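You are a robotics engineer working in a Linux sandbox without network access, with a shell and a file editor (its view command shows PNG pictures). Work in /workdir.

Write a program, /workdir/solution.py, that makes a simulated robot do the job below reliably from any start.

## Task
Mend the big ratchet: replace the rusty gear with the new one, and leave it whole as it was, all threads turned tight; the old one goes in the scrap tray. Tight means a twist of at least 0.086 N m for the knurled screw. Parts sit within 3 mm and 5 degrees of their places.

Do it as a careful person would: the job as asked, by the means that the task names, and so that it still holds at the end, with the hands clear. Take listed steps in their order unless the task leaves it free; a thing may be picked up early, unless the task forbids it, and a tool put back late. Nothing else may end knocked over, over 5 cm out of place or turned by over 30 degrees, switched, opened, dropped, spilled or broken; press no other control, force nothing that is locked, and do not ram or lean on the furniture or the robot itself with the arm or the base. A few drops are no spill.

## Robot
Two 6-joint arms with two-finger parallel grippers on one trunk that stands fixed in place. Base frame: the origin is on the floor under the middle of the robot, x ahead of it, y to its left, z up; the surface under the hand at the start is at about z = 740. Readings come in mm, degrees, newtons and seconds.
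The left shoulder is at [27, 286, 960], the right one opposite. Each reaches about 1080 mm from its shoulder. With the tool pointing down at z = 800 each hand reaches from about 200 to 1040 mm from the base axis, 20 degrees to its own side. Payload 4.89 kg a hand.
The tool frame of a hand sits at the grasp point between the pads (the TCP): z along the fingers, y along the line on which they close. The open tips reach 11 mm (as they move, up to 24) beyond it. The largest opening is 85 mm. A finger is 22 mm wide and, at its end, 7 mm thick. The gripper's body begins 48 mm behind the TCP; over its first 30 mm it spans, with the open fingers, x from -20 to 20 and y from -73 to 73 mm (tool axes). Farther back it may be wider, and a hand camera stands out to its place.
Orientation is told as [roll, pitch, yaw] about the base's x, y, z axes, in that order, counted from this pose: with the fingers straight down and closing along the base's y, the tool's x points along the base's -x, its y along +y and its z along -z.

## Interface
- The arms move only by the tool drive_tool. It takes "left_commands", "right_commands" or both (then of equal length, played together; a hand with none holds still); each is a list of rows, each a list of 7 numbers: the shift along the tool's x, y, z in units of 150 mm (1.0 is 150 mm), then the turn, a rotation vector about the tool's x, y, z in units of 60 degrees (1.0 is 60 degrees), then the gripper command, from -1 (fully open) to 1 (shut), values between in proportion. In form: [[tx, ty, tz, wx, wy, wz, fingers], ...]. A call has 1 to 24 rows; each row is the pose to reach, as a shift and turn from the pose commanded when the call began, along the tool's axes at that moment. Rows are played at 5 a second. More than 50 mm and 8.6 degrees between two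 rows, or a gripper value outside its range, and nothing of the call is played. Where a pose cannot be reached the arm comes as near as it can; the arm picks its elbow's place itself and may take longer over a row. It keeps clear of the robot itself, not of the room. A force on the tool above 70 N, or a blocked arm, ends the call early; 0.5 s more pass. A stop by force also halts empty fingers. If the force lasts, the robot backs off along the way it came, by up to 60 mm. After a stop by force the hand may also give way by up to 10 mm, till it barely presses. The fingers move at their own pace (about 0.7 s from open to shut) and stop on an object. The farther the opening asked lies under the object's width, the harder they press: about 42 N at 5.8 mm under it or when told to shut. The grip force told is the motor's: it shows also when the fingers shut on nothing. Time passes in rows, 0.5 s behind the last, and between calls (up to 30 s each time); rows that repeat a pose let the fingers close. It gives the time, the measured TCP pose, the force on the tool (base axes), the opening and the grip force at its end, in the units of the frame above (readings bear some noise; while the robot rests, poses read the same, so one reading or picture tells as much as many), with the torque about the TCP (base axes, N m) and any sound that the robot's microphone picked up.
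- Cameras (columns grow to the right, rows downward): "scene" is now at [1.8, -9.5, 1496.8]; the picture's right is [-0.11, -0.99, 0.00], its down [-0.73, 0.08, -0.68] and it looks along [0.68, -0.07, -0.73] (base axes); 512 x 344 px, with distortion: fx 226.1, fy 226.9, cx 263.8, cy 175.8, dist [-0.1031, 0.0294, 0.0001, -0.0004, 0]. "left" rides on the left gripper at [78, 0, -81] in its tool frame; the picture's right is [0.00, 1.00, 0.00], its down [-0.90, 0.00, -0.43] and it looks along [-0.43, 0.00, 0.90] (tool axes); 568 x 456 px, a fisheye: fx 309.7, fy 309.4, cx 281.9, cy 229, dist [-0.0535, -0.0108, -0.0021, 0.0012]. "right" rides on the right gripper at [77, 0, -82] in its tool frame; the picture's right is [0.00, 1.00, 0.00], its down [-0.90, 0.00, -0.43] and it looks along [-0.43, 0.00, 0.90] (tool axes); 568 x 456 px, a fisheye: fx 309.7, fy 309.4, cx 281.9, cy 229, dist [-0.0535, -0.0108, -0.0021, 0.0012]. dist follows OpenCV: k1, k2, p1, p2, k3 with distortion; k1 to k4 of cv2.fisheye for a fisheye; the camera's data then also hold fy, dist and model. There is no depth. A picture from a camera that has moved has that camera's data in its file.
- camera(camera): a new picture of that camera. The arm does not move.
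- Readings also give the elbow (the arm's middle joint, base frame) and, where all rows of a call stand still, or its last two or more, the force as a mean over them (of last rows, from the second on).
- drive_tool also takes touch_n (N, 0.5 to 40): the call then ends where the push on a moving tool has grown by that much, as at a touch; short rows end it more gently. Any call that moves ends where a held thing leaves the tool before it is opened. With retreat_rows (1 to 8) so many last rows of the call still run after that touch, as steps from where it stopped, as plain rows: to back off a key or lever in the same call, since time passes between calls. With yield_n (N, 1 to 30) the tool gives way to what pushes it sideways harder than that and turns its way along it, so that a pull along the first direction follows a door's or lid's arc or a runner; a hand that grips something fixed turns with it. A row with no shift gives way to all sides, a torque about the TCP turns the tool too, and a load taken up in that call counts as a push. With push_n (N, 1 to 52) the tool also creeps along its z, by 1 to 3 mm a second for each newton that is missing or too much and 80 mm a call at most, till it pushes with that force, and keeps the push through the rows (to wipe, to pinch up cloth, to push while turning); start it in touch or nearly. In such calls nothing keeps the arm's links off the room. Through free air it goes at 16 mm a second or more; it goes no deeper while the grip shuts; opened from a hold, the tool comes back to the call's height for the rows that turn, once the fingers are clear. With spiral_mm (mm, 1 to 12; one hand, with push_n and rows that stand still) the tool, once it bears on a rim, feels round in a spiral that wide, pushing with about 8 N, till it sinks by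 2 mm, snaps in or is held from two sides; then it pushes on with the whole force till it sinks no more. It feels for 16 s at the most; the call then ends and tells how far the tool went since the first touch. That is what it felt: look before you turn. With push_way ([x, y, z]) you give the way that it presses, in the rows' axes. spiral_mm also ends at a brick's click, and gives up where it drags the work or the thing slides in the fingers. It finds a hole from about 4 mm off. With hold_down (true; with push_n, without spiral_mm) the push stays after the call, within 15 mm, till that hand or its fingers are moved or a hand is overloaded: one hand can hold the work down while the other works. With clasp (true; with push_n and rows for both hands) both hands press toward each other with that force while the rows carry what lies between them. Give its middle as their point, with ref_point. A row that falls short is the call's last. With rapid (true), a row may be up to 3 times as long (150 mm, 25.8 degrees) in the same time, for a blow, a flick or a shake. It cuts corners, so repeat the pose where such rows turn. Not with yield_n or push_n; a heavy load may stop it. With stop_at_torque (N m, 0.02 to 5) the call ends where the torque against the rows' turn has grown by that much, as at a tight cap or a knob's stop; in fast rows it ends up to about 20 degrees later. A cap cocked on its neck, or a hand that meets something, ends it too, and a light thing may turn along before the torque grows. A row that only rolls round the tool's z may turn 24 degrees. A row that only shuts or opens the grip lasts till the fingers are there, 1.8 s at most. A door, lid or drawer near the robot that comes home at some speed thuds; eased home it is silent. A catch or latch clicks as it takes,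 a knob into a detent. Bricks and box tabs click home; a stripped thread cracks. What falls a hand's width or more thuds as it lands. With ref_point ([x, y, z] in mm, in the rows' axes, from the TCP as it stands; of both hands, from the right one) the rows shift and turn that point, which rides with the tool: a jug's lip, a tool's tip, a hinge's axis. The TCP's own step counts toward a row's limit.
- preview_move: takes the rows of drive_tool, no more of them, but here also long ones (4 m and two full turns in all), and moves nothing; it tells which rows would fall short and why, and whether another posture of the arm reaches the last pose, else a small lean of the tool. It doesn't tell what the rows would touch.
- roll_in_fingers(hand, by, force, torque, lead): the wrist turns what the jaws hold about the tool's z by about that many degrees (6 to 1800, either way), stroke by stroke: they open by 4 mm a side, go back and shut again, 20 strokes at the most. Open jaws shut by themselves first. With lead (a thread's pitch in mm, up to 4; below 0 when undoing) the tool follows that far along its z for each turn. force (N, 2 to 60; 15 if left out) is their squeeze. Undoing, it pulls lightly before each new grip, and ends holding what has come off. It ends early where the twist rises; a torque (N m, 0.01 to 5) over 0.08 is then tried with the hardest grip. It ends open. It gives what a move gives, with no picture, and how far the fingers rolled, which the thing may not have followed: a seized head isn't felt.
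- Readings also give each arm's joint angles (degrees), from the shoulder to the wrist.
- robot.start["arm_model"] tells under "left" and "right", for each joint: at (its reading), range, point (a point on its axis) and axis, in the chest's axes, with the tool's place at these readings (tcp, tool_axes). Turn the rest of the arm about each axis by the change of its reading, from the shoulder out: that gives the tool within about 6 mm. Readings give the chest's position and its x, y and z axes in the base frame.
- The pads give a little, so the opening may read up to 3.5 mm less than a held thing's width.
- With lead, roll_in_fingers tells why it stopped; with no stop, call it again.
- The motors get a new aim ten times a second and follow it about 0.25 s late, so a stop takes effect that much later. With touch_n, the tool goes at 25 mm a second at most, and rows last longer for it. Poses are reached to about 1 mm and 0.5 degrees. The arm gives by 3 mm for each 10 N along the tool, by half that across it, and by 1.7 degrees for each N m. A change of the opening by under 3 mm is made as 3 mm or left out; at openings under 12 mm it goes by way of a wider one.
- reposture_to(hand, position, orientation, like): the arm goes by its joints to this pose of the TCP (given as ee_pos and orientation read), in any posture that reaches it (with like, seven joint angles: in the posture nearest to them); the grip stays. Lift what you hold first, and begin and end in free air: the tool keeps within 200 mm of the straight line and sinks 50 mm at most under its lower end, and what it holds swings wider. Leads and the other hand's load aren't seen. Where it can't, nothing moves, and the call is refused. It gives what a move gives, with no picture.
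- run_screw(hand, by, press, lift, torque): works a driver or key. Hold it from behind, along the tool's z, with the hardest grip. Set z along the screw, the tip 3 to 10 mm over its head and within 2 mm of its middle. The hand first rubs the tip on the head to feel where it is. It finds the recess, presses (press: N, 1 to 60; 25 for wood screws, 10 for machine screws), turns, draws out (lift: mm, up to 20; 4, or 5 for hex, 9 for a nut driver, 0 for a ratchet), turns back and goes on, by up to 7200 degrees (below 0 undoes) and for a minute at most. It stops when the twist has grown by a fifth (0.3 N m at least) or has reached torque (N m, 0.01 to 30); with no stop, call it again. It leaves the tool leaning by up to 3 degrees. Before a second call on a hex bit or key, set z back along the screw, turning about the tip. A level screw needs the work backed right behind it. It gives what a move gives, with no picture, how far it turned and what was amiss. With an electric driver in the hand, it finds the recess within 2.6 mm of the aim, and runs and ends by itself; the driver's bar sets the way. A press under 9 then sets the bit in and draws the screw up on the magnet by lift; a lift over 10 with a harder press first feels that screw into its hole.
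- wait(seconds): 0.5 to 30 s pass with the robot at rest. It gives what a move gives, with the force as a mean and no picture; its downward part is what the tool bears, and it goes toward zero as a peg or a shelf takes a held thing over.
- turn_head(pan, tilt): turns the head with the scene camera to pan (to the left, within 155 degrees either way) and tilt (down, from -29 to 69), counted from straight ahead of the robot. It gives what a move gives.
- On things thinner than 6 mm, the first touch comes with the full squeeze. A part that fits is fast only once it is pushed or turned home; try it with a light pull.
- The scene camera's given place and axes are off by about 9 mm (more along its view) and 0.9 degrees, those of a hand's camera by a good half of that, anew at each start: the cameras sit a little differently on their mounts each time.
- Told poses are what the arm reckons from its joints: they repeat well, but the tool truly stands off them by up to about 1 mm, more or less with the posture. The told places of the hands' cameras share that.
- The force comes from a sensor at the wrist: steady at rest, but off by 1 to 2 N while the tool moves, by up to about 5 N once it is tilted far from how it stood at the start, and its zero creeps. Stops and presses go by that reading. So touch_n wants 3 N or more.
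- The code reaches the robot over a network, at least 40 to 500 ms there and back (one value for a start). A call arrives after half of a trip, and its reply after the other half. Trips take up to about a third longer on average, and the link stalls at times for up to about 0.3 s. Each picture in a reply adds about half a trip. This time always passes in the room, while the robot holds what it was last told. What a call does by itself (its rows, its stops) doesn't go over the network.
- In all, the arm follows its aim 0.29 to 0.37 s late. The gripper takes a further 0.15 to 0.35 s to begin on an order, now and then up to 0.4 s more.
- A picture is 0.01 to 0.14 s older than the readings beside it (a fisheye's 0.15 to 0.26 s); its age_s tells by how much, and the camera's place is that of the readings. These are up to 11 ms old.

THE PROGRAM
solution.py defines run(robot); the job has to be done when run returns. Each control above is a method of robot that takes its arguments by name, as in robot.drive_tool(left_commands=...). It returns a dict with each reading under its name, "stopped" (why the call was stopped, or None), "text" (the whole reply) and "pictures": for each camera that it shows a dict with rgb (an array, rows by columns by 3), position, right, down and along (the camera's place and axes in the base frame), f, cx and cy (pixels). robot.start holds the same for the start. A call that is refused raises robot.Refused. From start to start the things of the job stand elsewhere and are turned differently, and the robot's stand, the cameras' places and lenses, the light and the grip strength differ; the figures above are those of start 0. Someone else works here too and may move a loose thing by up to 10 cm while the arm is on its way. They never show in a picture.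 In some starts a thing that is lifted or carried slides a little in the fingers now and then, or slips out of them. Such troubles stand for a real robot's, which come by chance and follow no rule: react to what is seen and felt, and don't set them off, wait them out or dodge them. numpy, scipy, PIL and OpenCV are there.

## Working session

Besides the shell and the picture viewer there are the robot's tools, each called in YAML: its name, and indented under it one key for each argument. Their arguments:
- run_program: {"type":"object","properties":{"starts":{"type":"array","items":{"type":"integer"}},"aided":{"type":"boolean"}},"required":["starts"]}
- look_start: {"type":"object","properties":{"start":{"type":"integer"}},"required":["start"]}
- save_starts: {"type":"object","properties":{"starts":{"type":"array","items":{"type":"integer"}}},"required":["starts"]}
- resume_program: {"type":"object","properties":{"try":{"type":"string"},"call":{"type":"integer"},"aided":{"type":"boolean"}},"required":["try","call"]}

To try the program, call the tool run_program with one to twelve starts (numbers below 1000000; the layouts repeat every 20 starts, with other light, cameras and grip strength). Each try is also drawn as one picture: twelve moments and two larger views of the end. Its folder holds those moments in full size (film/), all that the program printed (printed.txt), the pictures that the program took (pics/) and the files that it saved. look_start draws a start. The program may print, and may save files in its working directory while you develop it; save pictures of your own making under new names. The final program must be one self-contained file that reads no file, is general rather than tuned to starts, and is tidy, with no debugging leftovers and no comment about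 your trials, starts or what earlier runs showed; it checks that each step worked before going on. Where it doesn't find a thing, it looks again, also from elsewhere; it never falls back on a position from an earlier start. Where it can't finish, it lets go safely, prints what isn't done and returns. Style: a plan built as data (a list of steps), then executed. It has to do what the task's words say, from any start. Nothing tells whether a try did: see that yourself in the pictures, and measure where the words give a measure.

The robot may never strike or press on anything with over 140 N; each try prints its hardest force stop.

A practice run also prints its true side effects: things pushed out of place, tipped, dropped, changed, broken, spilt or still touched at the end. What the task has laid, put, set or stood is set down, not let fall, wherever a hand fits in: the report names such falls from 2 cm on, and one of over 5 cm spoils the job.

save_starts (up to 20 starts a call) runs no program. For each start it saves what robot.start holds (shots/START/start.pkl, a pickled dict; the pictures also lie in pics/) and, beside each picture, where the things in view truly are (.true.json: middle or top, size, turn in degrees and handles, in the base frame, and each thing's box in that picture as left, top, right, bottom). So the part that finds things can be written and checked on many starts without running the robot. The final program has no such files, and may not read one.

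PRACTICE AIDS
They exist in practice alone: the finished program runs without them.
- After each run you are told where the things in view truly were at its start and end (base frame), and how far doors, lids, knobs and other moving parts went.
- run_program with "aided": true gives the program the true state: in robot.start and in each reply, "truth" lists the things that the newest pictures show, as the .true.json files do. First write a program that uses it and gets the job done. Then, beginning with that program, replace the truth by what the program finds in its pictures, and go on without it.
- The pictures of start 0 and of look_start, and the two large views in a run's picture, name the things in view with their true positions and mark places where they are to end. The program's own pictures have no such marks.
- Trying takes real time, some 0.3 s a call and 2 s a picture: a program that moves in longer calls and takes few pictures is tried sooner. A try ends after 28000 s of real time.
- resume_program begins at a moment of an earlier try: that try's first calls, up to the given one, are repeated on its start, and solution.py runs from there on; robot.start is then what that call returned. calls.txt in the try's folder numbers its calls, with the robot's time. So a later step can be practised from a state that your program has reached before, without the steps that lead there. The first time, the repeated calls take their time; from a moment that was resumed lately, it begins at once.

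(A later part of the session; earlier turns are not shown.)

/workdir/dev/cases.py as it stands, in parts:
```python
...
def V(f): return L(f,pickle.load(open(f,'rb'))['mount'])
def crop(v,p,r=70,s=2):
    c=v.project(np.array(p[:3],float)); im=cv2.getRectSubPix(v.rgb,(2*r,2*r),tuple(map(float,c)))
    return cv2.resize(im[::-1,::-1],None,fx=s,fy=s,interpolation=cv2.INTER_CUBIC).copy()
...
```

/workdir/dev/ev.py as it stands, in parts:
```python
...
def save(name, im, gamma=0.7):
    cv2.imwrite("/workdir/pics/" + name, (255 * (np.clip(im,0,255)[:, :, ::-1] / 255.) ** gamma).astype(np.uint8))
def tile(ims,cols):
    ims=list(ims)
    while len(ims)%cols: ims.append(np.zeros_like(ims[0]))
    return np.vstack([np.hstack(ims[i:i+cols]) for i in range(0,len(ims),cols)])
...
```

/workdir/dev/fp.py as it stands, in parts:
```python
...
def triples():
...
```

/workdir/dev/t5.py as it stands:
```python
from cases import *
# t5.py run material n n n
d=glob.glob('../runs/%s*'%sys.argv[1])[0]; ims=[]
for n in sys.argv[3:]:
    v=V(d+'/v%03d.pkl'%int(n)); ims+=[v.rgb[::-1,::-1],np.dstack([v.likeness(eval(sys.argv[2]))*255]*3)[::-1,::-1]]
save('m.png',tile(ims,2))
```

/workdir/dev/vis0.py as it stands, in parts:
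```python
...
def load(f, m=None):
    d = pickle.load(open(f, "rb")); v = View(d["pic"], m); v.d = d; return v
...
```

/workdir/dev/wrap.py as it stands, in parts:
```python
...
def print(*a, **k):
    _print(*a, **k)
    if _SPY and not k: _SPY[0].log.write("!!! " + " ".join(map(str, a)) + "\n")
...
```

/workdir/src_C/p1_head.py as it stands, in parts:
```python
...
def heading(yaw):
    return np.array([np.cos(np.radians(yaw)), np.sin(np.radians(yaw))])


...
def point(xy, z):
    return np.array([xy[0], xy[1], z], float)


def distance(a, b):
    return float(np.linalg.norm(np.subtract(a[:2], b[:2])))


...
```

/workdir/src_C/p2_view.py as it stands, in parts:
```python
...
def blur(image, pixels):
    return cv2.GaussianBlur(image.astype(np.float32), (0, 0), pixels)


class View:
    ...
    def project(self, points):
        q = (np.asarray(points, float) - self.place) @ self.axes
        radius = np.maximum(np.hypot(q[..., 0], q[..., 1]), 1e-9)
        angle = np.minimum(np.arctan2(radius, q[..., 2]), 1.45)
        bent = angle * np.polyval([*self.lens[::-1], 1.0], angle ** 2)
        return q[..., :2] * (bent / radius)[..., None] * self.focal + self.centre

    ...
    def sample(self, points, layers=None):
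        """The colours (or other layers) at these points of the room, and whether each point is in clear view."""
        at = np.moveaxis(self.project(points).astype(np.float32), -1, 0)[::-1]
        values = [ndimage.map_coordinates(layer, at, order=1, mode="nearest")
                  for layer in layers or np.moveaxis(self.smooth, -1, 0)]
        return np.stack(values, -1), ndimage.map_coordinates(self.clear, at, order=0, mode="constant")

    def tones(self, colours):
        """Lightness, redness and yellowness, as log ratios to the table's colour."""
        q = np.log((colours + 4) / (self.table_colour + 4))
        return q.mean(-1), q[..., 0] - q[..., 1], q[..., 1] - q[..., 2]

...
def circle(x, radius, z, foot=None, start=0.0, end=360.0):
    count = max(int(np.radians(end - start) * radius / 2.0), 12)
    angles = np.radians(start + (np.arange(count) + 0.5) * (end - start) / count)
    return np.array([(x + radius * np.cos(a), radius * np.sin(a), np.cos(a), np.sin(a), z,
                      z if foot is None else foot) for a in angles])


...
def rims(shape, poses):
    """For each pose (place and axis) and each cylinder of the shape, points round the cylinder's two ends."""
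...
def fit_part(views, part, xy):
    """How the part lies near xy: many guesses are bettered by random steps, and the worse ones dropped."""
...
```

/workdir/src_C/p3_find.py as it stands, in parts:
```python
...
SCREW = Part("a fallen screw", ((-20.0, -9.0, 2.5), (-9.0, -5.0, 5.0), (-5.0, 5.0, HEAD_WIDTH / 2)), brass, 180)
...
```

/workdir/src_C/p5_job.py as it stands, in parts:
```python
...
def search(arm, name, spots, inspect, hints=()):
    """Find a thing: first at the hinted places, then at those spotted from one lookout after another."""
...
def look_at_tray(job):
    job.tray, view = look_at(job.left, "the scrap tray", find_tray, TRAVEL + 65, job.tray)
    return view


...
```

```bash
cd /workdir/dev; cat ev.py cases.py; python3 t5.py 027_start40 brass 248 311 314
```

```text
import pickle,glob,sys,time
import numpy as np
np.set_printoptions(precision=2,suppress=True,linewidth=220)
import os
for f in sorted(glob.glob('/workdir/src/p[123]_*.py')): exec(open(f).read())
def L(f,m=None):
    d=pickle.load(open(f,'rb')); o=d['ori']
    v=View(d['pic'],np.zeros(6) if m is None else m,np.array(d['pos']),attitude(o[2],o[1],o[0]),d['opening']); v.d=d; return v
def save(name, im, gamma=0.7):
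    cv2.imwrite("/workdir/pics/" + name, (255 * (np.clip(im,0,255)[:, :, ::-1] / 255.) ** gamma).astype(np.uint8))
def tile(ims,cols):
    ims=list(ims)
    while len(ims)%cols: ims.append(np.zeros_like(ims[0]))
    return np.vstack([np.hstack(ims[i:i+cols]) for i in range(0,len(ims),cols)])
M=pickle.load(open('/workdir/dev/mounts.pkl','rb'))
from ev import *
import re
def cases(prefix='021'):
    """list of (run, name, truth, [views]) from survey pictures"""
    out=[]
    for d in sorted(glob.glob('/workdir/runs/%s_*'%prefix)):
        fs=sorted(glob.glob(d+'/v*.pkl')); cur=[]
        for f in fs:
            x=pickle.load(open(f,'rb'))
            if x['where'].startswith('_survey'): cur.append((f,x))
        i=0; wide=None
        while i<len(cur):
            f,x=cur[i]
            if x['pos'][2]>960 and 'peer' not in x['where']: wide=f; i+=1; continue
            if 'peer' in x['where'] and i+2<len(cur) and 'peer' not in cur[i+1][1]['where'] and cur[i+2][1]['pos'][2]<900:
                p=cur[i+1][1]['pos']; kn=cur[i+2][1]['known']
                n=min((k for k in kn if 'block' not in k and 'tray' not in k),key=lambda k:distance(kn[k],p))
                out.append((d.split('/')[-1],n,kn[n],[wide]+[c[0] for c in cur[i:i+3]],kn)); i+=3
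            else: i+=1
    return out
def V(f): return L(f,pickle.load(open(f,'rb'))['mount'])
def crop(v,p,r=70,s=2):
    c=v.project(np.array(p[:3],float)); im=cv2.getRectSubPix(v.rgb,(2*r,2*r),tuple(map(float,c)))
    return cv2.resize(im[::-1,::-1],None,fx=s,fy=s,interpolation=cv2.INTER_CUBIC).copy()
if __name__=='__main__':
    cs=cases(); ims=[]
    for run,n,t,fs,kn in cs:
        if sys.argv[1] in n and t[4]>3:
            for f in fs[1:3]:
                im=crop(V(f),t,int(sys.argv[2]),140/int(sys.argv[2])); cv2.putText(im,'%s z%g y%g t%g'%(run[-2:],*t[2:]),(3,14),0,0.5,(255,255,0)); ims.append(im)
    save('m.png',tile(ims,6))
```

View /workdir/pics/m.png

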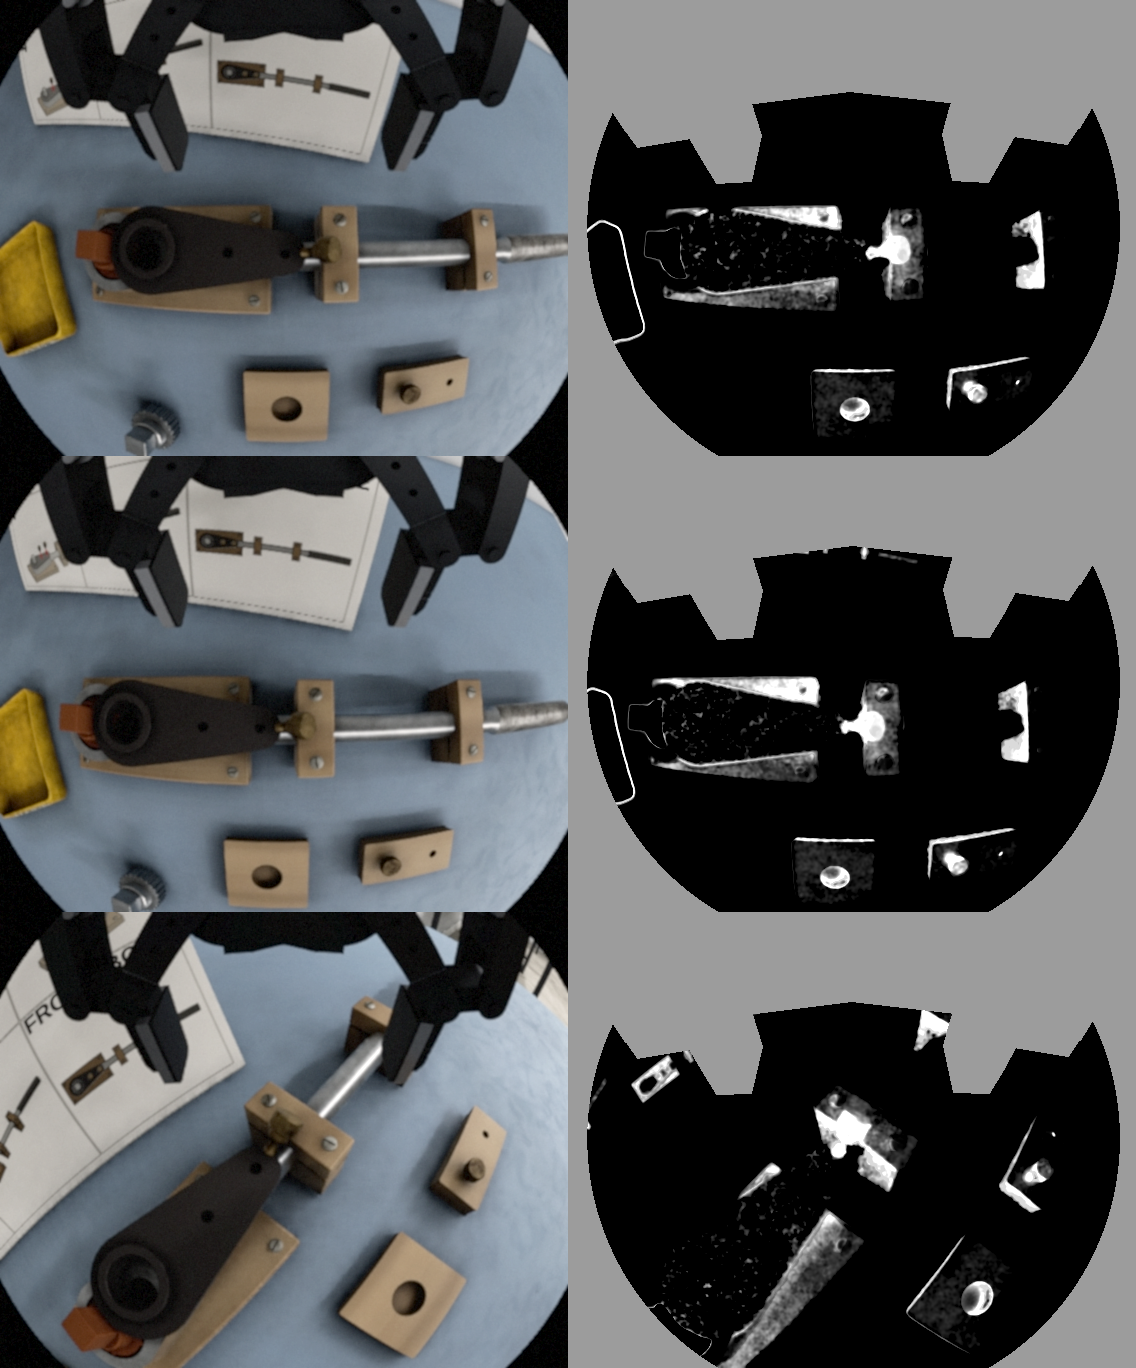

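```bash
cd /workdir; grep -n "above 70\|above the\|blocked\|over 70\|rose above\|exceed" runs/027_start47/log.txt | head -3 | cut -c1-300; grep -n '!!!' runs/027_start47/log.txt | tail -22 | cut -c1-160; grep -i "force" runs/027_start47/printed.txt | head
```

```text
4594:!!! Trying to gather the screws: a fallen screw is nowhere to be seen
4790:!!! Trying to gather the screws: a fallen screw is nowhere to be seen
4805:!!! Trying to put on the cover: the fingers closed to 10.4 mm where 38.6 mm were due
4981:!!! Trying to gather the screws: a fallen screw is nowhere to be seen
5120:!!! Trying to gather the screws: a fallen screw is nowhere to be seen
5264:!!! Trying to gather the screws: a fallen screw is nowhere to be seen
5279:!!! Trying to put on the cover: the fingers closed to 9.5 mm where 38.6 mm were due
5473:!!! Trying to gather the screws: a fallen screw is nowhere to be seen
5634:!!! Trying to gather the screws: a fallen screw is nowhere to be seen
5804:!!! Trying to gather the screws: a fallen screw is nowhere to be seen
5818:!!! Trying to put on the cover: the fingers closed to 9.2 mm where 38.6 mm were due
5903:!!! Trying to gather the screws: a fallen screw cannot be taken where it lies
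5961:!!! Trying to gather the screws: a fallen screw cannot be taken where it lies
6012:!!! Trying to gather the screws: a fallen screw cannot be taken where it lies
6119:!!! Trying to start the inner screw: a fallen screw cannot be taken where it lies
6181:!!! Trying to start the inner screw: a fallen screw cannot be taken where it lies
6243:!!! Trying to start the inner screw: a fallen screw cannot be taken where it lies
6304:!!! Trying to start the inner screw: a fallen screw cannot be taken where it lies
6357:!!! Trying to start the inner screw: a fallen screw cannot be taken where it lies
6419:!!! Trying to start the inner screw: a fallen screw cannot be taken where it lies
6420:!!! Not done: start the inner screw; start the outer screw; tighten the outer screw; tighten the inner screw; square up the new gear; look the ratchet over
6421:!!! calls 7711
```

```bash
cd /workdir; python3 - <<'E'
import re
for l in open('runs/027_start47/log.txt'):
    m=re.search(r' F\[([^,]*), ([^,]*), ([^\]]*)\]',l)
    if m and (max(abs(float(x)) for x in m.groups())>25 or ('hand):' in l and 'changed by' not in l)): print(l[:330].rstrip())
E
```

```text
3346 4786.7 let_go>set_in r 3{'push_n': 6.0, 'push_way': [-0.14435620100097318, -0.0034540895960139817, 0.9895197605392371], 'spiral_mm': 3.0} p[629.5, 17.6, 827.6] o[-0.1, 6.8, -88.8] F[0.2, -1.1, 0.1] T-0.02 op38.4/42.8  (right hand): it sank and bears again, or is held from two sides; the com [cover 630 -17 801 y-89 t8] [scre
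3391 4860.5 take_off_cover>ready_cover>gather_screws>right_part>put_down>set_in r 3{'push_n': 6.0, 'push_way': [-0.3826834323650897, 0.0016124731547648176, 0.923878125362647], 'spiral_mm': np.float64(5.0)} p[521.9, -169.8, 786.4] o[-0.1, 22.4, -0.1] F[1.1, 0.0, -0.8] T0.02 op16.8/42.4  (right hand): it sank and bears again, or i
7156 10197.9 put_on_cover>ready_cover>gather_screws>right_part>pick_up>reach_down r 1 p[606.7, -129.4, 803.0] o[1.6, -0.5, 5.8] F[-7.0, 14.8, 33.7] T-0.02 op44.5/11.7
7166 10216.6 put_on_cover>ready_cover>gather_screws>right_part>pick_up>reach_down r 1 p[609.4, -144.3, 803.6] o[-2.2, -0.7, 55.2] F[4.3, -14.5, 31.0] T-0.23 op40.3/10.8
7216 10290.6 put_on_cover>ready_cover>gather_screws>right_part>pick_up>reach_down r 1 p[614.3, -140.7, 804.4] o[2.3, 0.2, -90.3] F[12.0, 1.7, 31.6] T0.2 op33.3/10.2
7221 10299.7 put_on_cover>ready_cover>gather_screws>right_part>pick_up>reach_down r 1 p[606.8, -140.8, 811.6] o[0.2, 0.2, -0.1] F[-1.3, -1.8, 4.1] T0.05 op29.7/0.0  (right hand): the force on the tool passed its limit at 70 N (the reading
7225 10305.6 put_on_cover>ready_cover>gather_screws>right_part>pick_up>reach_down r 1 p[610.4, -138.3, 805.6] o[2.3, -0.6, -49.7] F[1.5, 5.1, 35.2] T0.16 op31.6/6.5
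7230 10314.1 put_on_cover>ready_cover>gather_screws>right_part>pick_up>reach_down r 1 p[606.4, -140.7, 807.8] o[0.0, -0.2, 50.1] F[-0.5, -0.4, 4.6] T0.03 op31.1/0.1  (right hand): the force on the tool passed its limit at 70 N (the reading
7269 10370.5 put_on_cover>ready_cover>gather_screws>right_part>pick_up>reach_down r 1 p[613.8, -140.5, 804.5] o[1.9, 0.2, -89.9] F[12.6, -1.8, 30.9] T0.05 op33.6/9.8
7274 10378.9 put_on_cover>ready_cover>gather_screws>right_part>pick_up>reach_down r 1 p[606.7, -141.4, 811.4] o[0.1, 0.2, 0.0] F[-0.6, -1.8, 3.0] T0.05 op30.0/0.1  (right hand): the force on the tool passed its limit at 70 N (the reading
7278 10384.6 put_on_cover>ready_cover>gather_screws>right_part>pick_up>reach_down r 1 p[611.5, -137.5, 805.1] o[1.8, -0.9, -49.6] F[4.3, 4.8, 31.2] T0.12 op32.5/6.9
7283 10394.0 put_on_cover>ready_cover>gather_screws>right_part>pick_up>reach_down r 1 p[612.2, -145.5, 804.5] o[-2.0, -0.8, 49.9] F[5.2, -14.3, 33.7] T-0.15 op33.3/10.4
7319 10466.9 put_on_cover>carry_cover>set_in r 3{'push_n': 6.0, 'push_way': [-0.0017453283658983092, 0.0017453257076118663, 0.9999969538288954], 'spiral_mm': 3.0} p[631.0, 60.8, 818.2] o[0.7, -0.5, 0.9] F[-0.9, -2.1, -0.2] T0.01 op38.9/41.5  (right hand): it sank and bears again, or is held from two sides; the com [new gear 630
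7377 10547.5 start_screw>fetch_screw>gather_screws>right_part>pick_up>reach_down r 1 p[613.8, -141.1, 805.0] o[2.3, 0.1, -90.0] F[11.1, -1.7, 31.9] T0.08 op33.3/9.8
7382 10555.8 start_screw>fetch_screw>gather_screws>right_part>pick_up>reach_down r 1 p[606.4, -141.0, 811.5] o[0.0, 0.4, -0.2] F[-0.9, -1.2, 2.9] T0.02 op30.0/0.1  (right hand): the force on the tool passed its limit at 70 N (the reading
7386 10561.7 start_screw>fetch_screw>gather_screws>right_part>pick_up>reach_down r 1 p[611.1, -138.0, 805.2] o[2.2, -0.8, -49.7] F[4.6, 4.7, 34.0] T0.09 op32.8/7.7
7391 10570.2 start_screw>fetch_screw>gather_screws>right_part>pick_up>reach_down r 1 p[612.9, -145.7, 804.3] o[-2.2, -0.5, 50.0] F[4.2, -15.4, 33.1] T-0.18 op33.9/10.3
7443 10645.7 start_screw>fetch_screw>gather_screws>right_part>pick_up>reach_down r 1 p[613.2, -140.7, 805.1] o[1.9, 0.1, -89.8] F[10.7, -1.4, 30.9] T0.04 op33.3/9.2
7448 10654.0 start_screw>fetch_screw>gather_screws>right_part>pick_up>reach_down r 1 p[607.1, -141.6, 811.5] o[0.2, 0.3, 0.2] F[-1.2, -0.9, 2.8] T0.04 op30.5/0.0  (right hand): the force on the tool passed its limit at 70 N (the reading
7452 10659.7 start_screw>fetch_screw>gather_screws>right_part>pick_up>reach_down r 1 p[611.5, -138.2, 805.1] o[2.0, -0.5, -49.6] F[4.0, 6.1, 34.8] T0.16 op33.3/7.9
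7457 10669.9 start_screw>fetch_screw>gather_screws>right_part>pick_up>reach_down r 1 p[612.4, -146.4, 803.9] o[-1.8, -0.8, 49.4] F[4.6, -17.2, 32.0] T-0.23 op34.4/11.2
7509 10744.9 start_screw>fetch_screw>gather_screws>right_part>pick_up>reach_down r 1 p[614.7, -140.7, 804.5] o[2.1, 0.1, -90.1] F[12.1, -1.6, 30.7] T0.14 op32.8/9.6
7514 10753.9 start_screw>fetch_screw>gather_screws>right_part>pick_up>reach_down r 1 p[607.6, -141.7, 811.5] o[-0.2, -0.1, 0.0] F[-0.5, -0.8, 2.9] T0.01 op30.0/0.1  (right hand): the force on the tool passed its limit at 70 N (the reading
7518 10759.7 start_screw>fetch_screw>gather_screws>right_part>pick_up>reach_down r 1 p[611.1, -138.2, 805.5] o[1.8, -0.7, -49.9] F[2.6, 3.4, 34.9] T0.14 op32.5/6.9
7523 10768.8 start_screw>fetch_screw>gather_screws>right_part>pick_up>reach_down r 1 p[612.2, -145.8, 804.0] o[-1.8, -1.0, 49.7] F[6.4, -15.5, 31.6] T-0.11 op33.9/11.1
7575 10843.1 start_screw>fetch_screw>gather_screws>right_part>pick_up>reach_down r 1 p[614.6, -140.6, 804.6] o[2.2, 0.1, -90.0] F[12.3, -1.8, 31.3] T-0.05 op33.3/9.8
7580 10851.5 start_screw>fetch_screw>gather_screws>right_part>pick_up>reach_down r 1 p[606.9, -140.6, 811.6] o[0.0, 0.2, -0.2] F[-0.6, -1.3, 3.7] T0.05 op30.5/0.2  (right hand): the force on the tool passed its limit at 70 N (the reading
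7584 10857.4 start_screw>fetch_screw>gather_screws>right_part>pick_up>reach_down r 1 p[607.4, -140.3, 808.0] o[0.3, 0.0, -50.1] F[-1.5, -1.1, 3.0] T0.01 op30.5/0.0  (right hand): the force on the tool passed its limit at 70 N (the reading
7588 10865.1 start_screw>fetch_screw>gather_screws>right_part>pick_up>reach_down r 1 p[613.2, -146.1, 803.7] o[-2.2, -0.7, 49.8] F[4.7, -16.8, 31.9] T-0.17 op34.4/11.1
7630 10924.5 start_screw>fetch_screw>gather_screws>right_part>pick_up>reach_down r 1 p[614.9, -140.6, 804.4] o[2.1, -0.1, -90.0] F[12.1, -2.3, 30.9] T-0.07 op33.3/10.1
7635 10932.9 start_screw>fetch_screw>gather_screws>right_part>pick_up>reach_down r 1 p[607.0, -140.2, 811.4] o[0.4, 0.3, 0.0] F[-1.8, -1.6, 4.0] T0.05 op30.0/0.0  (right hand): the force on the tool passed its limit at 70 N (the reading
7639 10938.7 start_screw>fetch_screw>gather_screws>right_part>pick_up>reach_down r 1 p[607.2, -140.9, 807.8] o[0.4, -0.2, -50.0] F[-0.9, -1.8, 4.3] T0.0 op30.0/0.0  (right hand): the force on the tool passed its limit at 70 N (the reading
7643 10945.9 start_screw>fetch_screw>gather_screws>right_part>pick_up>reach_down r 1 p[612.7, -145.2, 804.7] o[-2.1, -0.3, 49.6] F[5.6, -15.2, 35.6] T-0.18 op33.6/11.6
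7694 11019.1 start_screw>fetch_screw>gather_screws>right_part>pick_up>reach_down r 1 p[613.6, -140.9, 804.5] o[2.0, 0.2, -90.2] F[11.5, -3.5, 32.4] T0.02 op33.3/10.6
7699 11027.5 start_screw>fetch_screw>gather_screws>right_part>pick_up>reach_down r 1 p[606.8, -136.7, 809.9] o[2.0, -0.2, -0.1] F[-12.2, 3.2, 48.2] T0.07 op32.8/7.6
7704 11035.4 start_screw>fetch_screw>gather_screws>right_part>pick_up>reach_down r 1 p[612.0, -138.3, 804.9] o[2.5, -0.4, -49.9] F[6.4, 5.5, 32.3] T0.18 op33.6/8.4
7709 11044.9 start_screw>fetch_screw>gather_screws>right_part>pick_up>reach_down r 1 p[612.6, -145.7, 804.1] o[-1.9, -0.5, 49.6] F[3.6, -17.7, 33.1] T-0.18 op34.4/11.0
```

```bash
cd /workdir; sed -n '704,731p;1986,2001p' runs/027_start40/log.txt | grep -v "fit find_" | sed 's/take_off_cover>//; s/put_on_cover>//' | cut -c1-260; echo; sed -n '1237,1306p' runs/027_start40/log.txt | grep  "cover 7\|fit_in_space n151\|camera.*inspect_cover" | sed 's/take_off_cover>//; s/put_on_cover>//' | cut -c1-300
```

```text
817 1086.8 ready_cover>let_go>rise r 1 p[721.3, -55.9, 875.2] o[-0.4, 0.1, 49.7] F[-0.2, 0.8, -0.5] T0.0 op85.1/0.0 
818 1088.9 ready_cover>look_at_cover>inspect_cover>peer r 7 p[765.3, -181.4, 874.2] o[0.2, 15.2, 0.2] F[-0.4, 2.1, 0.8] T0.09 op85.1/0.0 
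820 1090.0 ready_cover>look_at_cover>inspect_cover>peer r camera p[765.5, -181.3, 874.2] o[0.1, 15.1, 0.3] F[0.0, 2.4, 1.0] T0.11 op85.1/0.0 
      fit inspect_cover n151: 730.77 -128.53 yaw -90.24 z 798.0 score 0.35
821 1092.7 ready_cover>look_at_cover>inspect_cover r 2 p[731.4, -180.9, 865.5] o[0.2, 0.3, -0.7] F[-0.3, 1.2, 0.6] T0.03 op85.1/0.0 
823 1093.8 ready_cover>look_at_cover>inspect_cover r camera p[731.4, -180.8, 865.5] o[0.3, 0.3, -0.7] F[-0.3, 0.6, 0.5] T0.03 op85.1/0.1 
      fit fit_in_space n151: 730.84 -128.53 yaw -90.14 z 798.7 score 0.39
      fit fit_in_space n151: 730.91 -128.61 yaw -90.02 z 798.0 score 0.38
824 1096.6 lay_cover_aside>carry_cover>set_grip r 1 p[731.4, -180.8, 865.5] o[0.3, 0.3, -0.7] F[-0.2, 0.8, 0.5] T0.03 op52.4/0.2 
825 1099.8 lay_cover_aside>carry_cover r 12 p[730.8, -132.3, 867.2] o[-0.3, 7.7, -90.3] F[-0.9, 0.5, 0.9] T-0.01 op52.4/0.1 
826 1100.7 lay_cover_aside>carry_cover>reach_down r 1 p[730.8, -132.2, 851.6] o[0.2, 8.2, -89.7] F[-0.9, 0.8, 0.5] T0.01 op52.4/0.0 
827 1102.6 lay_cover_aside>carry_cover>reach_down r 6{'touch_n': 8.0} p[731.0, -132.4, 825.2] o[0.2, 8.2, -90.2] F[-0.6, 0.4, 0.5] T0.02 op52.4/0.0 
828 1104.1 lay_cover_aside>carry_cover>take>set_grip r 1 p[731.2, -132.7, 827.2] o[0.3, 8.2, -90.2] F[-1.8, 0.6, 4.3] T0.01 op38.8/34.2  [cover 731 -167 801 y-91 t8] [screw2 731 -240 799 y14 t51]
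829 1105.4 lay_cover_aside>carry_cover>lift r 3{'touch_n': 12.0} p[730.9, -132.8, 834.8] o[-0.3, 8.4, -90.3] F[0.0, 0.4, -2.0] T0.0 op38.8/33.6  [cover 731 -167 808 y-91 t8] [screw2 731 -245 803 y0 t90] [rusty gear 730 -90 795 y-90 t0]
830 1107.4 lay_cover_aside>carry_cover r 6 p[730.1, -184.2, 835.9] o[0.6, -0.9, -90.3] F[-0.6, 1.9, 3.5] T-0.02 op38.8/34.2  [cover 730 -222 816 y-91 t3] [screw2 731 -245 802 y0 t90]
831 1109.0 lay_cover_aside>carry_cover>set_in r 13{'touch_n': 5.0} p[729.9, -184.0, 834.2] o[0.6, -0.8, -90.4] F[0.4, 0.7, -1.6] T0.01 op38.8/33.9  (right hand): the force on the tool changed by as much as was asked; the  [cover 730 -222 816 y-91 t5] [screw2 7
!!! Trying to take off the cover: something is in the way of the seat
2350 2987.8 ready_cover>let_go>rise r 1 p[721.6, -55.3, 875.2] o[0.5, -0.2, 49.6] F[0.1, -0.1, -0.7] T0.03 op85.1/0.0 
2351 2990.1 ready_cover>look_at_cover>inspect_cover>peer r 7 p[767.1, -241.8, 875.6] o[-0.1, 14.5, 0.3] F[-0.1, 1.3, 0.4] T0.09 op85.1/0.0 
2353 2991.2 ready_cover>look_at_cover>inspect_cover>peer r camera p[767.2, -241.9, 875.6] o[-0.1, 14.5, 0.4] F[0.0, 1.5, 0.1] T0.1 op85.1/0.0 
      fit inspect_cover n151: 730.24 -188.64 yaw -88.21 z 796.8 score 0.46
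2354 2993.4 ready_cover>look_at_cover>inspect_cover r 2 p[731.8, -240.8, 867.7] o[-0.2, 0.2, 1.4] F[0.3, 0.2, -1.0] T0.03 op85.1/0.1 
2356 2994.5 ready_cover>look_at_cover>inspect_cover r camera p[731.8, -240.9, 867.7] o[-0.2, 0.2, 1.4] F[0.4, 0.1, -0.6] T0.03 op85.1/0.1 
      fit fit_in_space n151: 730.30 -188.83 yaw -88.21 z 796.1 score 0.32
      fit fit_in_space n151: 730.08 -188.98 yaw -87.96 z 796.8 score 0.31
2357 2997.1 carry_cover>set_grip r 1 p[731.8, -240.0, 867.4] o[-0.2, 0.2, 1.4] F[0.6, 0.0, -0.7] T0.03 op52.4/0.1 
2358 2998.3 carry_cover r 2 p[730.2, -189.6, 866.0] o[-0.3, 0.3, 1.9] F[0.4, -0.2, -1.0] T0.03 op52.4/0.0 
2359 2999.2 carry_cover>reach_down r 1 p[729.2, -188.0, 850.5] o[0.2, -0.2, 1.9] F[0.4, 0.0, 0.0] T0.04 op52.4/0.0 
2360 3001.2 carry_cover>reach_down r 6{'touch_n': 8.0} p[730.5, -189.3, 830.3] o[0.1, -0.2, 1.9] F[-0.3, -0.1, 0.6] T0.04 op52.4/0.3  (right hand): the force on the tool changed by as much as was asked; the 
2361 3002.1 carry_cover>reach_down r 1 p[730.7, -189.1, 831.0] o[0.2, -0.3, 1.9] F[-0.2, 0.3, 0.1] T0.03 op52.4/0.1 
2362 3003.6 carry_cover>take>set_grip r 1 p[730.9, -189.2, 831.9] o[0.1, -0.3, 1.8] F[0.4, 0.4, 1.8] T-0.02 op9.9/33.5  [cover 730 -212 810 y-92 t12]
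2363 3005.0 carry_cover>take r 3 p[730.9, -189.2, 831.9] o[0.1, -0.3, 1.8] F[0.3, -0.2, 2.0] T-0.02 op9.9/34.0 
!!! Trying to put on the cover: the fingers closed to 9.9 mm where 38.6 mm were due

      fit fit_in_space n151: 732.46 -128.97 yaw -90.76 z 798.5 score 0.39
      fit fit_in_space n151: 732.61 -128.97 yaw -90.76 z 798.0 score 0.39
1479 1910.9 lay_cover_aside>carry_cover>take>set_grip r 1 p[731.9, -132.9, 827.4] o[0.0, 7.9, -90.7] F[0.6, 0.7, 2.0] T0.06 op38.8/33.8  [cover 732 -168 801 y-91 t8]
1480 1912.5 lay_cover_aside>carry_cover>lift r 3{'touch_n': 12.0} p[731.8, -133.9, 836.2] o[0.0, 7.8, -90.7] F[0.7, 0.1, -2.1] T0.02 op38.8/33.9  [cover 731 -168 810 y-91 t8]
1481 1914.4 lay_cover_aside>carry_cover r 6 p[731.1, -183.7, 835.7] o[0.1, -0.9, -90.2] F[0.6, 1.6, 3.0] T0.03 op38.8/33.4  [cover 731 -222 816 y-91 t3] [screw2 731 -247 802 y0 t90]
1482 1916.7 lay_cover_aside>carry_cover>set_in r 13{'touch_n': 5.0} p[730.0, -183.5, 826.7] o[0.0, -0.7, -90.0] F[0.4, 0.4, 1.5] T0.02 op38.8/34.2  (right hand): the force on the tool changed by as much as was asked; the  [cover 730 -221 811 y-90 t12] [screw2 731 -247 802 y1 t87]
1483 1918.0 lay_cover_aside>carry_cover>set_grip r 1 p[728.9, -183.7, 826.1] o[0.0, 0.1, -89.9] F[0.7, 0.4, 0.1] T0.03 op52.1/0.0  [cover 730 -221 811 y-90 t13] [screw2 731 -247 802 y1 t88]
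      fit fit_in_space n151: 730.43 -189.22 yaw -88.35 z 796.8 score 0.31
```

```bash
cd /workdir/dev; cat > t17.py <<'E'
from cases import *
d=glob.glob('../runs/%s*'%sys.argv[1])[0]; p=np.array(list(map(float,sys.argv[4:7]))); ims=[]
for f in sorted(glob.glob(d+'/v*.pkl'),key=lambda f:int(f.split('/v')[-1][:-4])):
    n=int(f.split('/v')[-1][:-4])
    if int(sys.argv[2])<=n<=int(sys.argv[3]):
        v=V(f)
        if v.sample(p[None])[1].item() and np.linalg.norm(v.place-p)<420:
            r=int(45*310/np.linalg.norm(v.place-p)); im=crop(v,p,r,1); im=cv2.resize(im,(200,200),interpolation=cv2.INTER_CUBIC); cv2.putText(im,'%d x%.0f'%(n,v.place[0]),(3,14),0,0.5,(255,255,0)); ims.append(im)
save('m.png',tile(ims[:30],6))
E
python3 t17.py 027_start41 240 400 695 -171 747
```

```text
(no output)
```

View /workdir/pics/m.png

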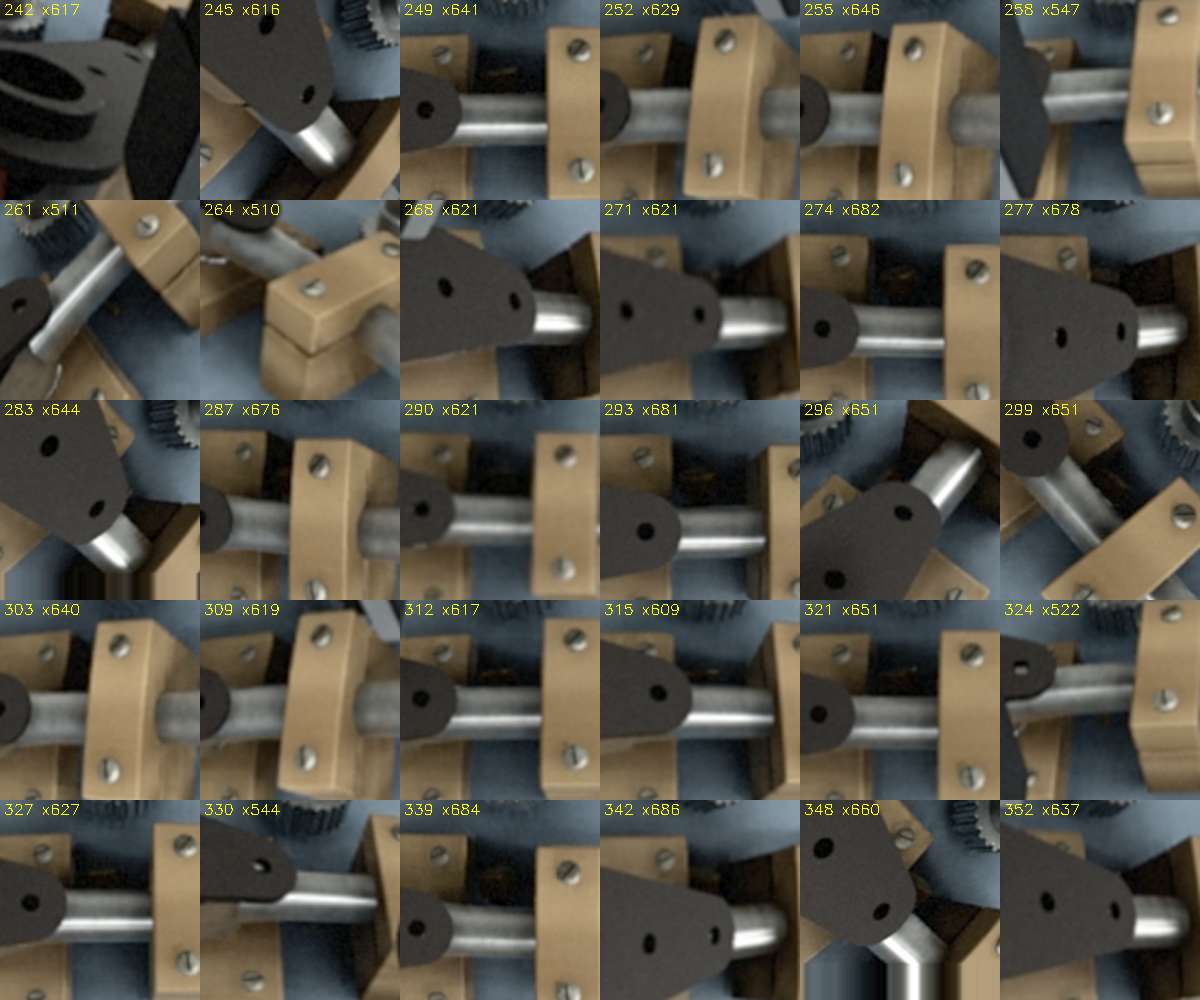

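```bash
cd /workdir/dev; cat fp.py | head -50; ls ../runs | sed 's/_start.*//' | uniq -c | tr '\n' ' '; du -sh ../runs; df -h /workdir | tail -1; for r in 019 020 021 022 026 027; do ls -d ../runs/${r}_* | sed 's/.*start//' | tr '\n' ' '; echo; done
```

```text
from cases import *
from multiprocessing import Pool
def triples():
    out=[]
    for run,n,t,fs,kn in pickle.load(open('cs021.pkl','rb')):
        if 'cover' in n: continue
        out.append((fs[1:],'screw' if 'screw' in n else n))
    for d in sorted(glob.glob('/workdir/runs/02[6-9]_*')+glob.glob('/workdir/runs/03*_*')):
        n=0; cams=[]; seen=[]
        for l in open(d+'/log.txt'):
            m=re.match(r'(\d+) .* camera ',l)
            if m: cams.append(d+'/v%03d.pkl'%int(m.group(1)))
            m=re.search(r'fit_part (.*?): (\S+) (\S+)',l)
            if m:
                k='screw' if 'screw' in m.group(1) else m.group(1)[4:]; xy=np.array([float(m.group(2)),float(m.group(3))])
                if all(distance(xy,o)>6 for o in seen): out.append((cams[-3:],k)); seen.append(xy)
    return out
PART={'screw':SCREW,'new gear':NEW_GEAR,'rusty gear':OLD_GEAR}
def job(a):
    fs,k=a; cv2.setNumThreads(1); vs=[V(f) for f in fs]; kn=vs[-1].d['known']; part=PART[k]
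    xy=vs[1].tcp[:2]
    sp=[s.xy for s in spots_of(part,vs[0],Pose(np.array(kn['gear block'][:2])+(125,130),-90.)) if distance(s.xy,xy)<30]
    if sp: xy=min(sp,key=lambda s:distance(s,xy))
    p=fit_part(vs,part,xy)
    ax=point(np.sin(np.radians(p.tilt))*heading(p.yaw),np.cos(np.radians(p.tilt))); mid=point(p.xy,p.z)+ax*(part.shape[-1][1]+part.shape[0][0])/2
    t=min((kn[n] for n in kn if n.startswith(k) and 'block' not in n),key=lambda t:distance(t,mid)); true=distance(t,mid)<18
    ims=[]
    for v in vs[:2]:
        im=cv2.resize(v.rgb,None,fx=2,fy=2,interpolation=cv2.INTER_CUBIC); r=40 if part is SCREW else 75
        for s in v.project(rims(part.shape,np.r_[p.xy,p.z,ax][None]))[0]: cv2.polylines(im,[cv2.convexHull(((s*2+.5)*16).astype(np.int32))],True,(0,255,0),1,cv2.LINE_AA,4)
        im=cv2.resize(cv2.getRectSubPix(im,(4*r,4*r),tuple(map(float,v.project(point(p.xy,p.z))*2)))[::-1,::-1],(200,200),interpolation=cv2.INTER_AREA)
        cv2.putText(im,'%s %.2f'%('T' if true else 'F',p.score),(3,14),0,0.5,(255,255,0)); ims.append(im)
    bad=not true or np.abs(mid-t[:3]).max()>4 or abs(p.tilt-t[4])>14
    return true,p.score,bad,'%s %s %.2f %s'%(fs[0][-20:-4],'T' if true else 'F',p.score,('z%d t%d d%s dt%+.0f'%(t[2],t[4],np.round(mid-t[:3]),p.tilt-t[4]) if true else 'z%.0f'%p.z))+('' if sp else ' nospot'),ims
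if __name__=='__main__':
    cs=[c for c in triples() if c[1]==sys.argv[1]]
    res=Pool(2).map(job,cs)
    for r in res:
        if r[2] or len(sys.argv)>2: print(r[3])
    print('true',np.sort([r[1] for r in res if r[0]])); print('false',np.sort([r[1] for r in res if not r[0]]))
    bad=sum((r[4] for r in res if r[2]),[])
    if bad: save('m.png',tile(bad[:48],8))
      1 002       1 003       1 004       1 005       1 006       1 007       1 008       1 009       1 010       1 011      12 012       1 013       1 014       1 015       1 016       3 017       4 018       6 019      12 020      12 021      10 022       8 023       2 024       2 025       6 026       6 027       4 028 8.5G	../runs
/dev/vda        252G   10G   72G  13% /
16 23 25 30 31 4 
40 41 42 44 46 47 48 52 54 55 57 58 
40 41 42 44 46 47 48 52 54 55 57 58 
60 61 62 63 64 65 66 67 68 69 
40 41 42 44 46 47 
40 41 42 44 47 48 
```

```bash
cd /workdir/dev; cat > bd.py <<'E'
from fp import *
def job2(a):
    fs,k=a; cv2.setNumThreads(1); vs=[V(f) for f in fs]; kn=vs[-1].d['known']; part=SCREW
    xy=vs[1].tcp[:2]
    t=min((kn[n] for n in kn if n.startswith('screw') and 'block' not in n),key=lambda t:distance(t,xy))
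    if distance(t,xy)>30: return (fs,None,t)
    p=fit_part(vs,part,np.array(t[:2],float))
    ax=point(np.sin(np.radians(p.tilt))*heading(p.yaw),np.cos(np.radians(p.tilt))); mid=point(p.xy,p.z)-7.5*ax
    return (fs,np.r_[p.xy,p.z,ax,p.score] if np.abs(mid-t[:3]).max()<3.5 else False,t)
if __name__=='__main__':
    cs=[c for c in triples() if c[1]=='screw']; print(len(cs))
    res=Pool(2).map(job2,cs); pickle.dump(res,open('bd.pkl','wb'))
    print(sum(r[1] is None for r in res),sum(r[1] is False for r in res))
E
time python3 bd.py; python3 -c "import matplotlib, sklearn" 
```

```text
Traceback (most recent call last):
  File "/workdir/dev/bd.py", line 11, in <module>
    cs=[c for c in triples() if c[1]=='screw']; print(len(cs))
                   ~~~~~~~^^
  File "/workdir/dev/fp.py", line 10, in triples
    for l in open(d+'/log.txt'):
             ~~~~^^^^^^^^^^^^^^
FileNotFoundError: [Errno 2] No such file or directory: '/workdir/runs/028_start100/log.txt'

real	0m0.443s
user	0m0.537s
sys	0m0.058s
Traceback (most recent call last):
  File "<string>", line 1, in <module>
    import matplotlib, sklearn
ModuleNotFoundError: No module named 'matplotlib'
```

```bash
cd /workdir/dev; sed -i "s#for d in sorted(glob.glob('/workdir/runs/02\[6-9\]_\*')+glob.glob('/workdir/runs/03\*_\*')):#for d in sorted(f[:-8] for f in glob.glob('/workdir/runs/*/log.txt') if f[14:17]>='026'):#" fp.py; time python3 bd.py
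```

```text
125
64 22
real	1m25.906s
user	2m30.493s
sys	0m1.313s
```

```bash
cd /workdir/dev; cat > bd2.py <<'E'
from fp import *
res=pickle.load(open('bd.pkl','rb'))
D={}
for fs,p,t in res:
    if p is None or p is False: continue
    run=fs[0].split('/')[-2]
    for f in fs:
        v=V(f); kn=v.d['known']; li,re_,ye=v.tones(v.smooth); re_,ye=blur(re_,1.),blur(ye,1.)
        m=np.zeros(li.shape,np.uint8)
        for s in v.project(rims(SCREW.shape,p[None,:6]))[0][1:]: cv2.fillConvexPoly(m,cv2.convexHull((s*16).astype(np.int32)),1,shift=4)
        b=cv2.erode(m,np.ones((5,5),np.uint8)).astype(bool)&v.clear
        ex=np.zeros_like(m)
        for n,x in kn.items():
            r={'screw1':17,'screw2':17,'rusty gear':45,'scrap tray':100}.get(n)
            if r:
                c=np.array(x[:3],float); cv2.circle(ex,tuple(map(int,v.project(c))),int(r*330/np.linalg.norm(c-v.place)),1,-1)
        w=(re_>0.15)&(ye>0.2)&(ye<1.3)&(re_<0.8)&v.clear&~ex.astype(bool)
        w=cv2.erode(w.astype(np.uint8),np.ones((3,3),np.uint8)).astype(bool)
        F=np.dstack([li,re_,ye]); d=D.setdefault(run[-2:],[[],[]]); d[0].append(F[b]); d[1].append(F[w][::8])
D={k:[np.vstack(a) for a in d] for k,d in D.items()}
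pickle.dump(D,open('bd2.pkl','wb'))
ims=[]
for k,(b,w) in D.items():
    for fx,fy,(x0,x1,y0,y1) in ((lambda a:a[:,1],lambda a:a[:,2],(0,0.9,0,1.3)),(lambda a:a[:,0],lambda a:a[:,2]-1.25*a[:,1],(-3,1,-0.3,0.7))):
        im=np.zeros((220,220,3))
        for a,col in ((w,(60,120,255)),(b,(255,160,0))):
            h=np.histogram2d(fy(a),fx(a),110,[[y0,y1],[x0,x1]])[0][::-1]; h=np.sqrt(h/h.max()); im+=cv2.resize(h,(220,220),interpolation=0)[...,None]*col
        im=np.clip(im,0,255).astype(np.uint8); cv2.putText(im,k,(3,14),0,0.5,(255,255,255)); im[:,-1]=im[-1]=90; ims.append(im)
save('m.png',tile(ims,6))
E
python3 bd2.py
```

```text
(no output)
```

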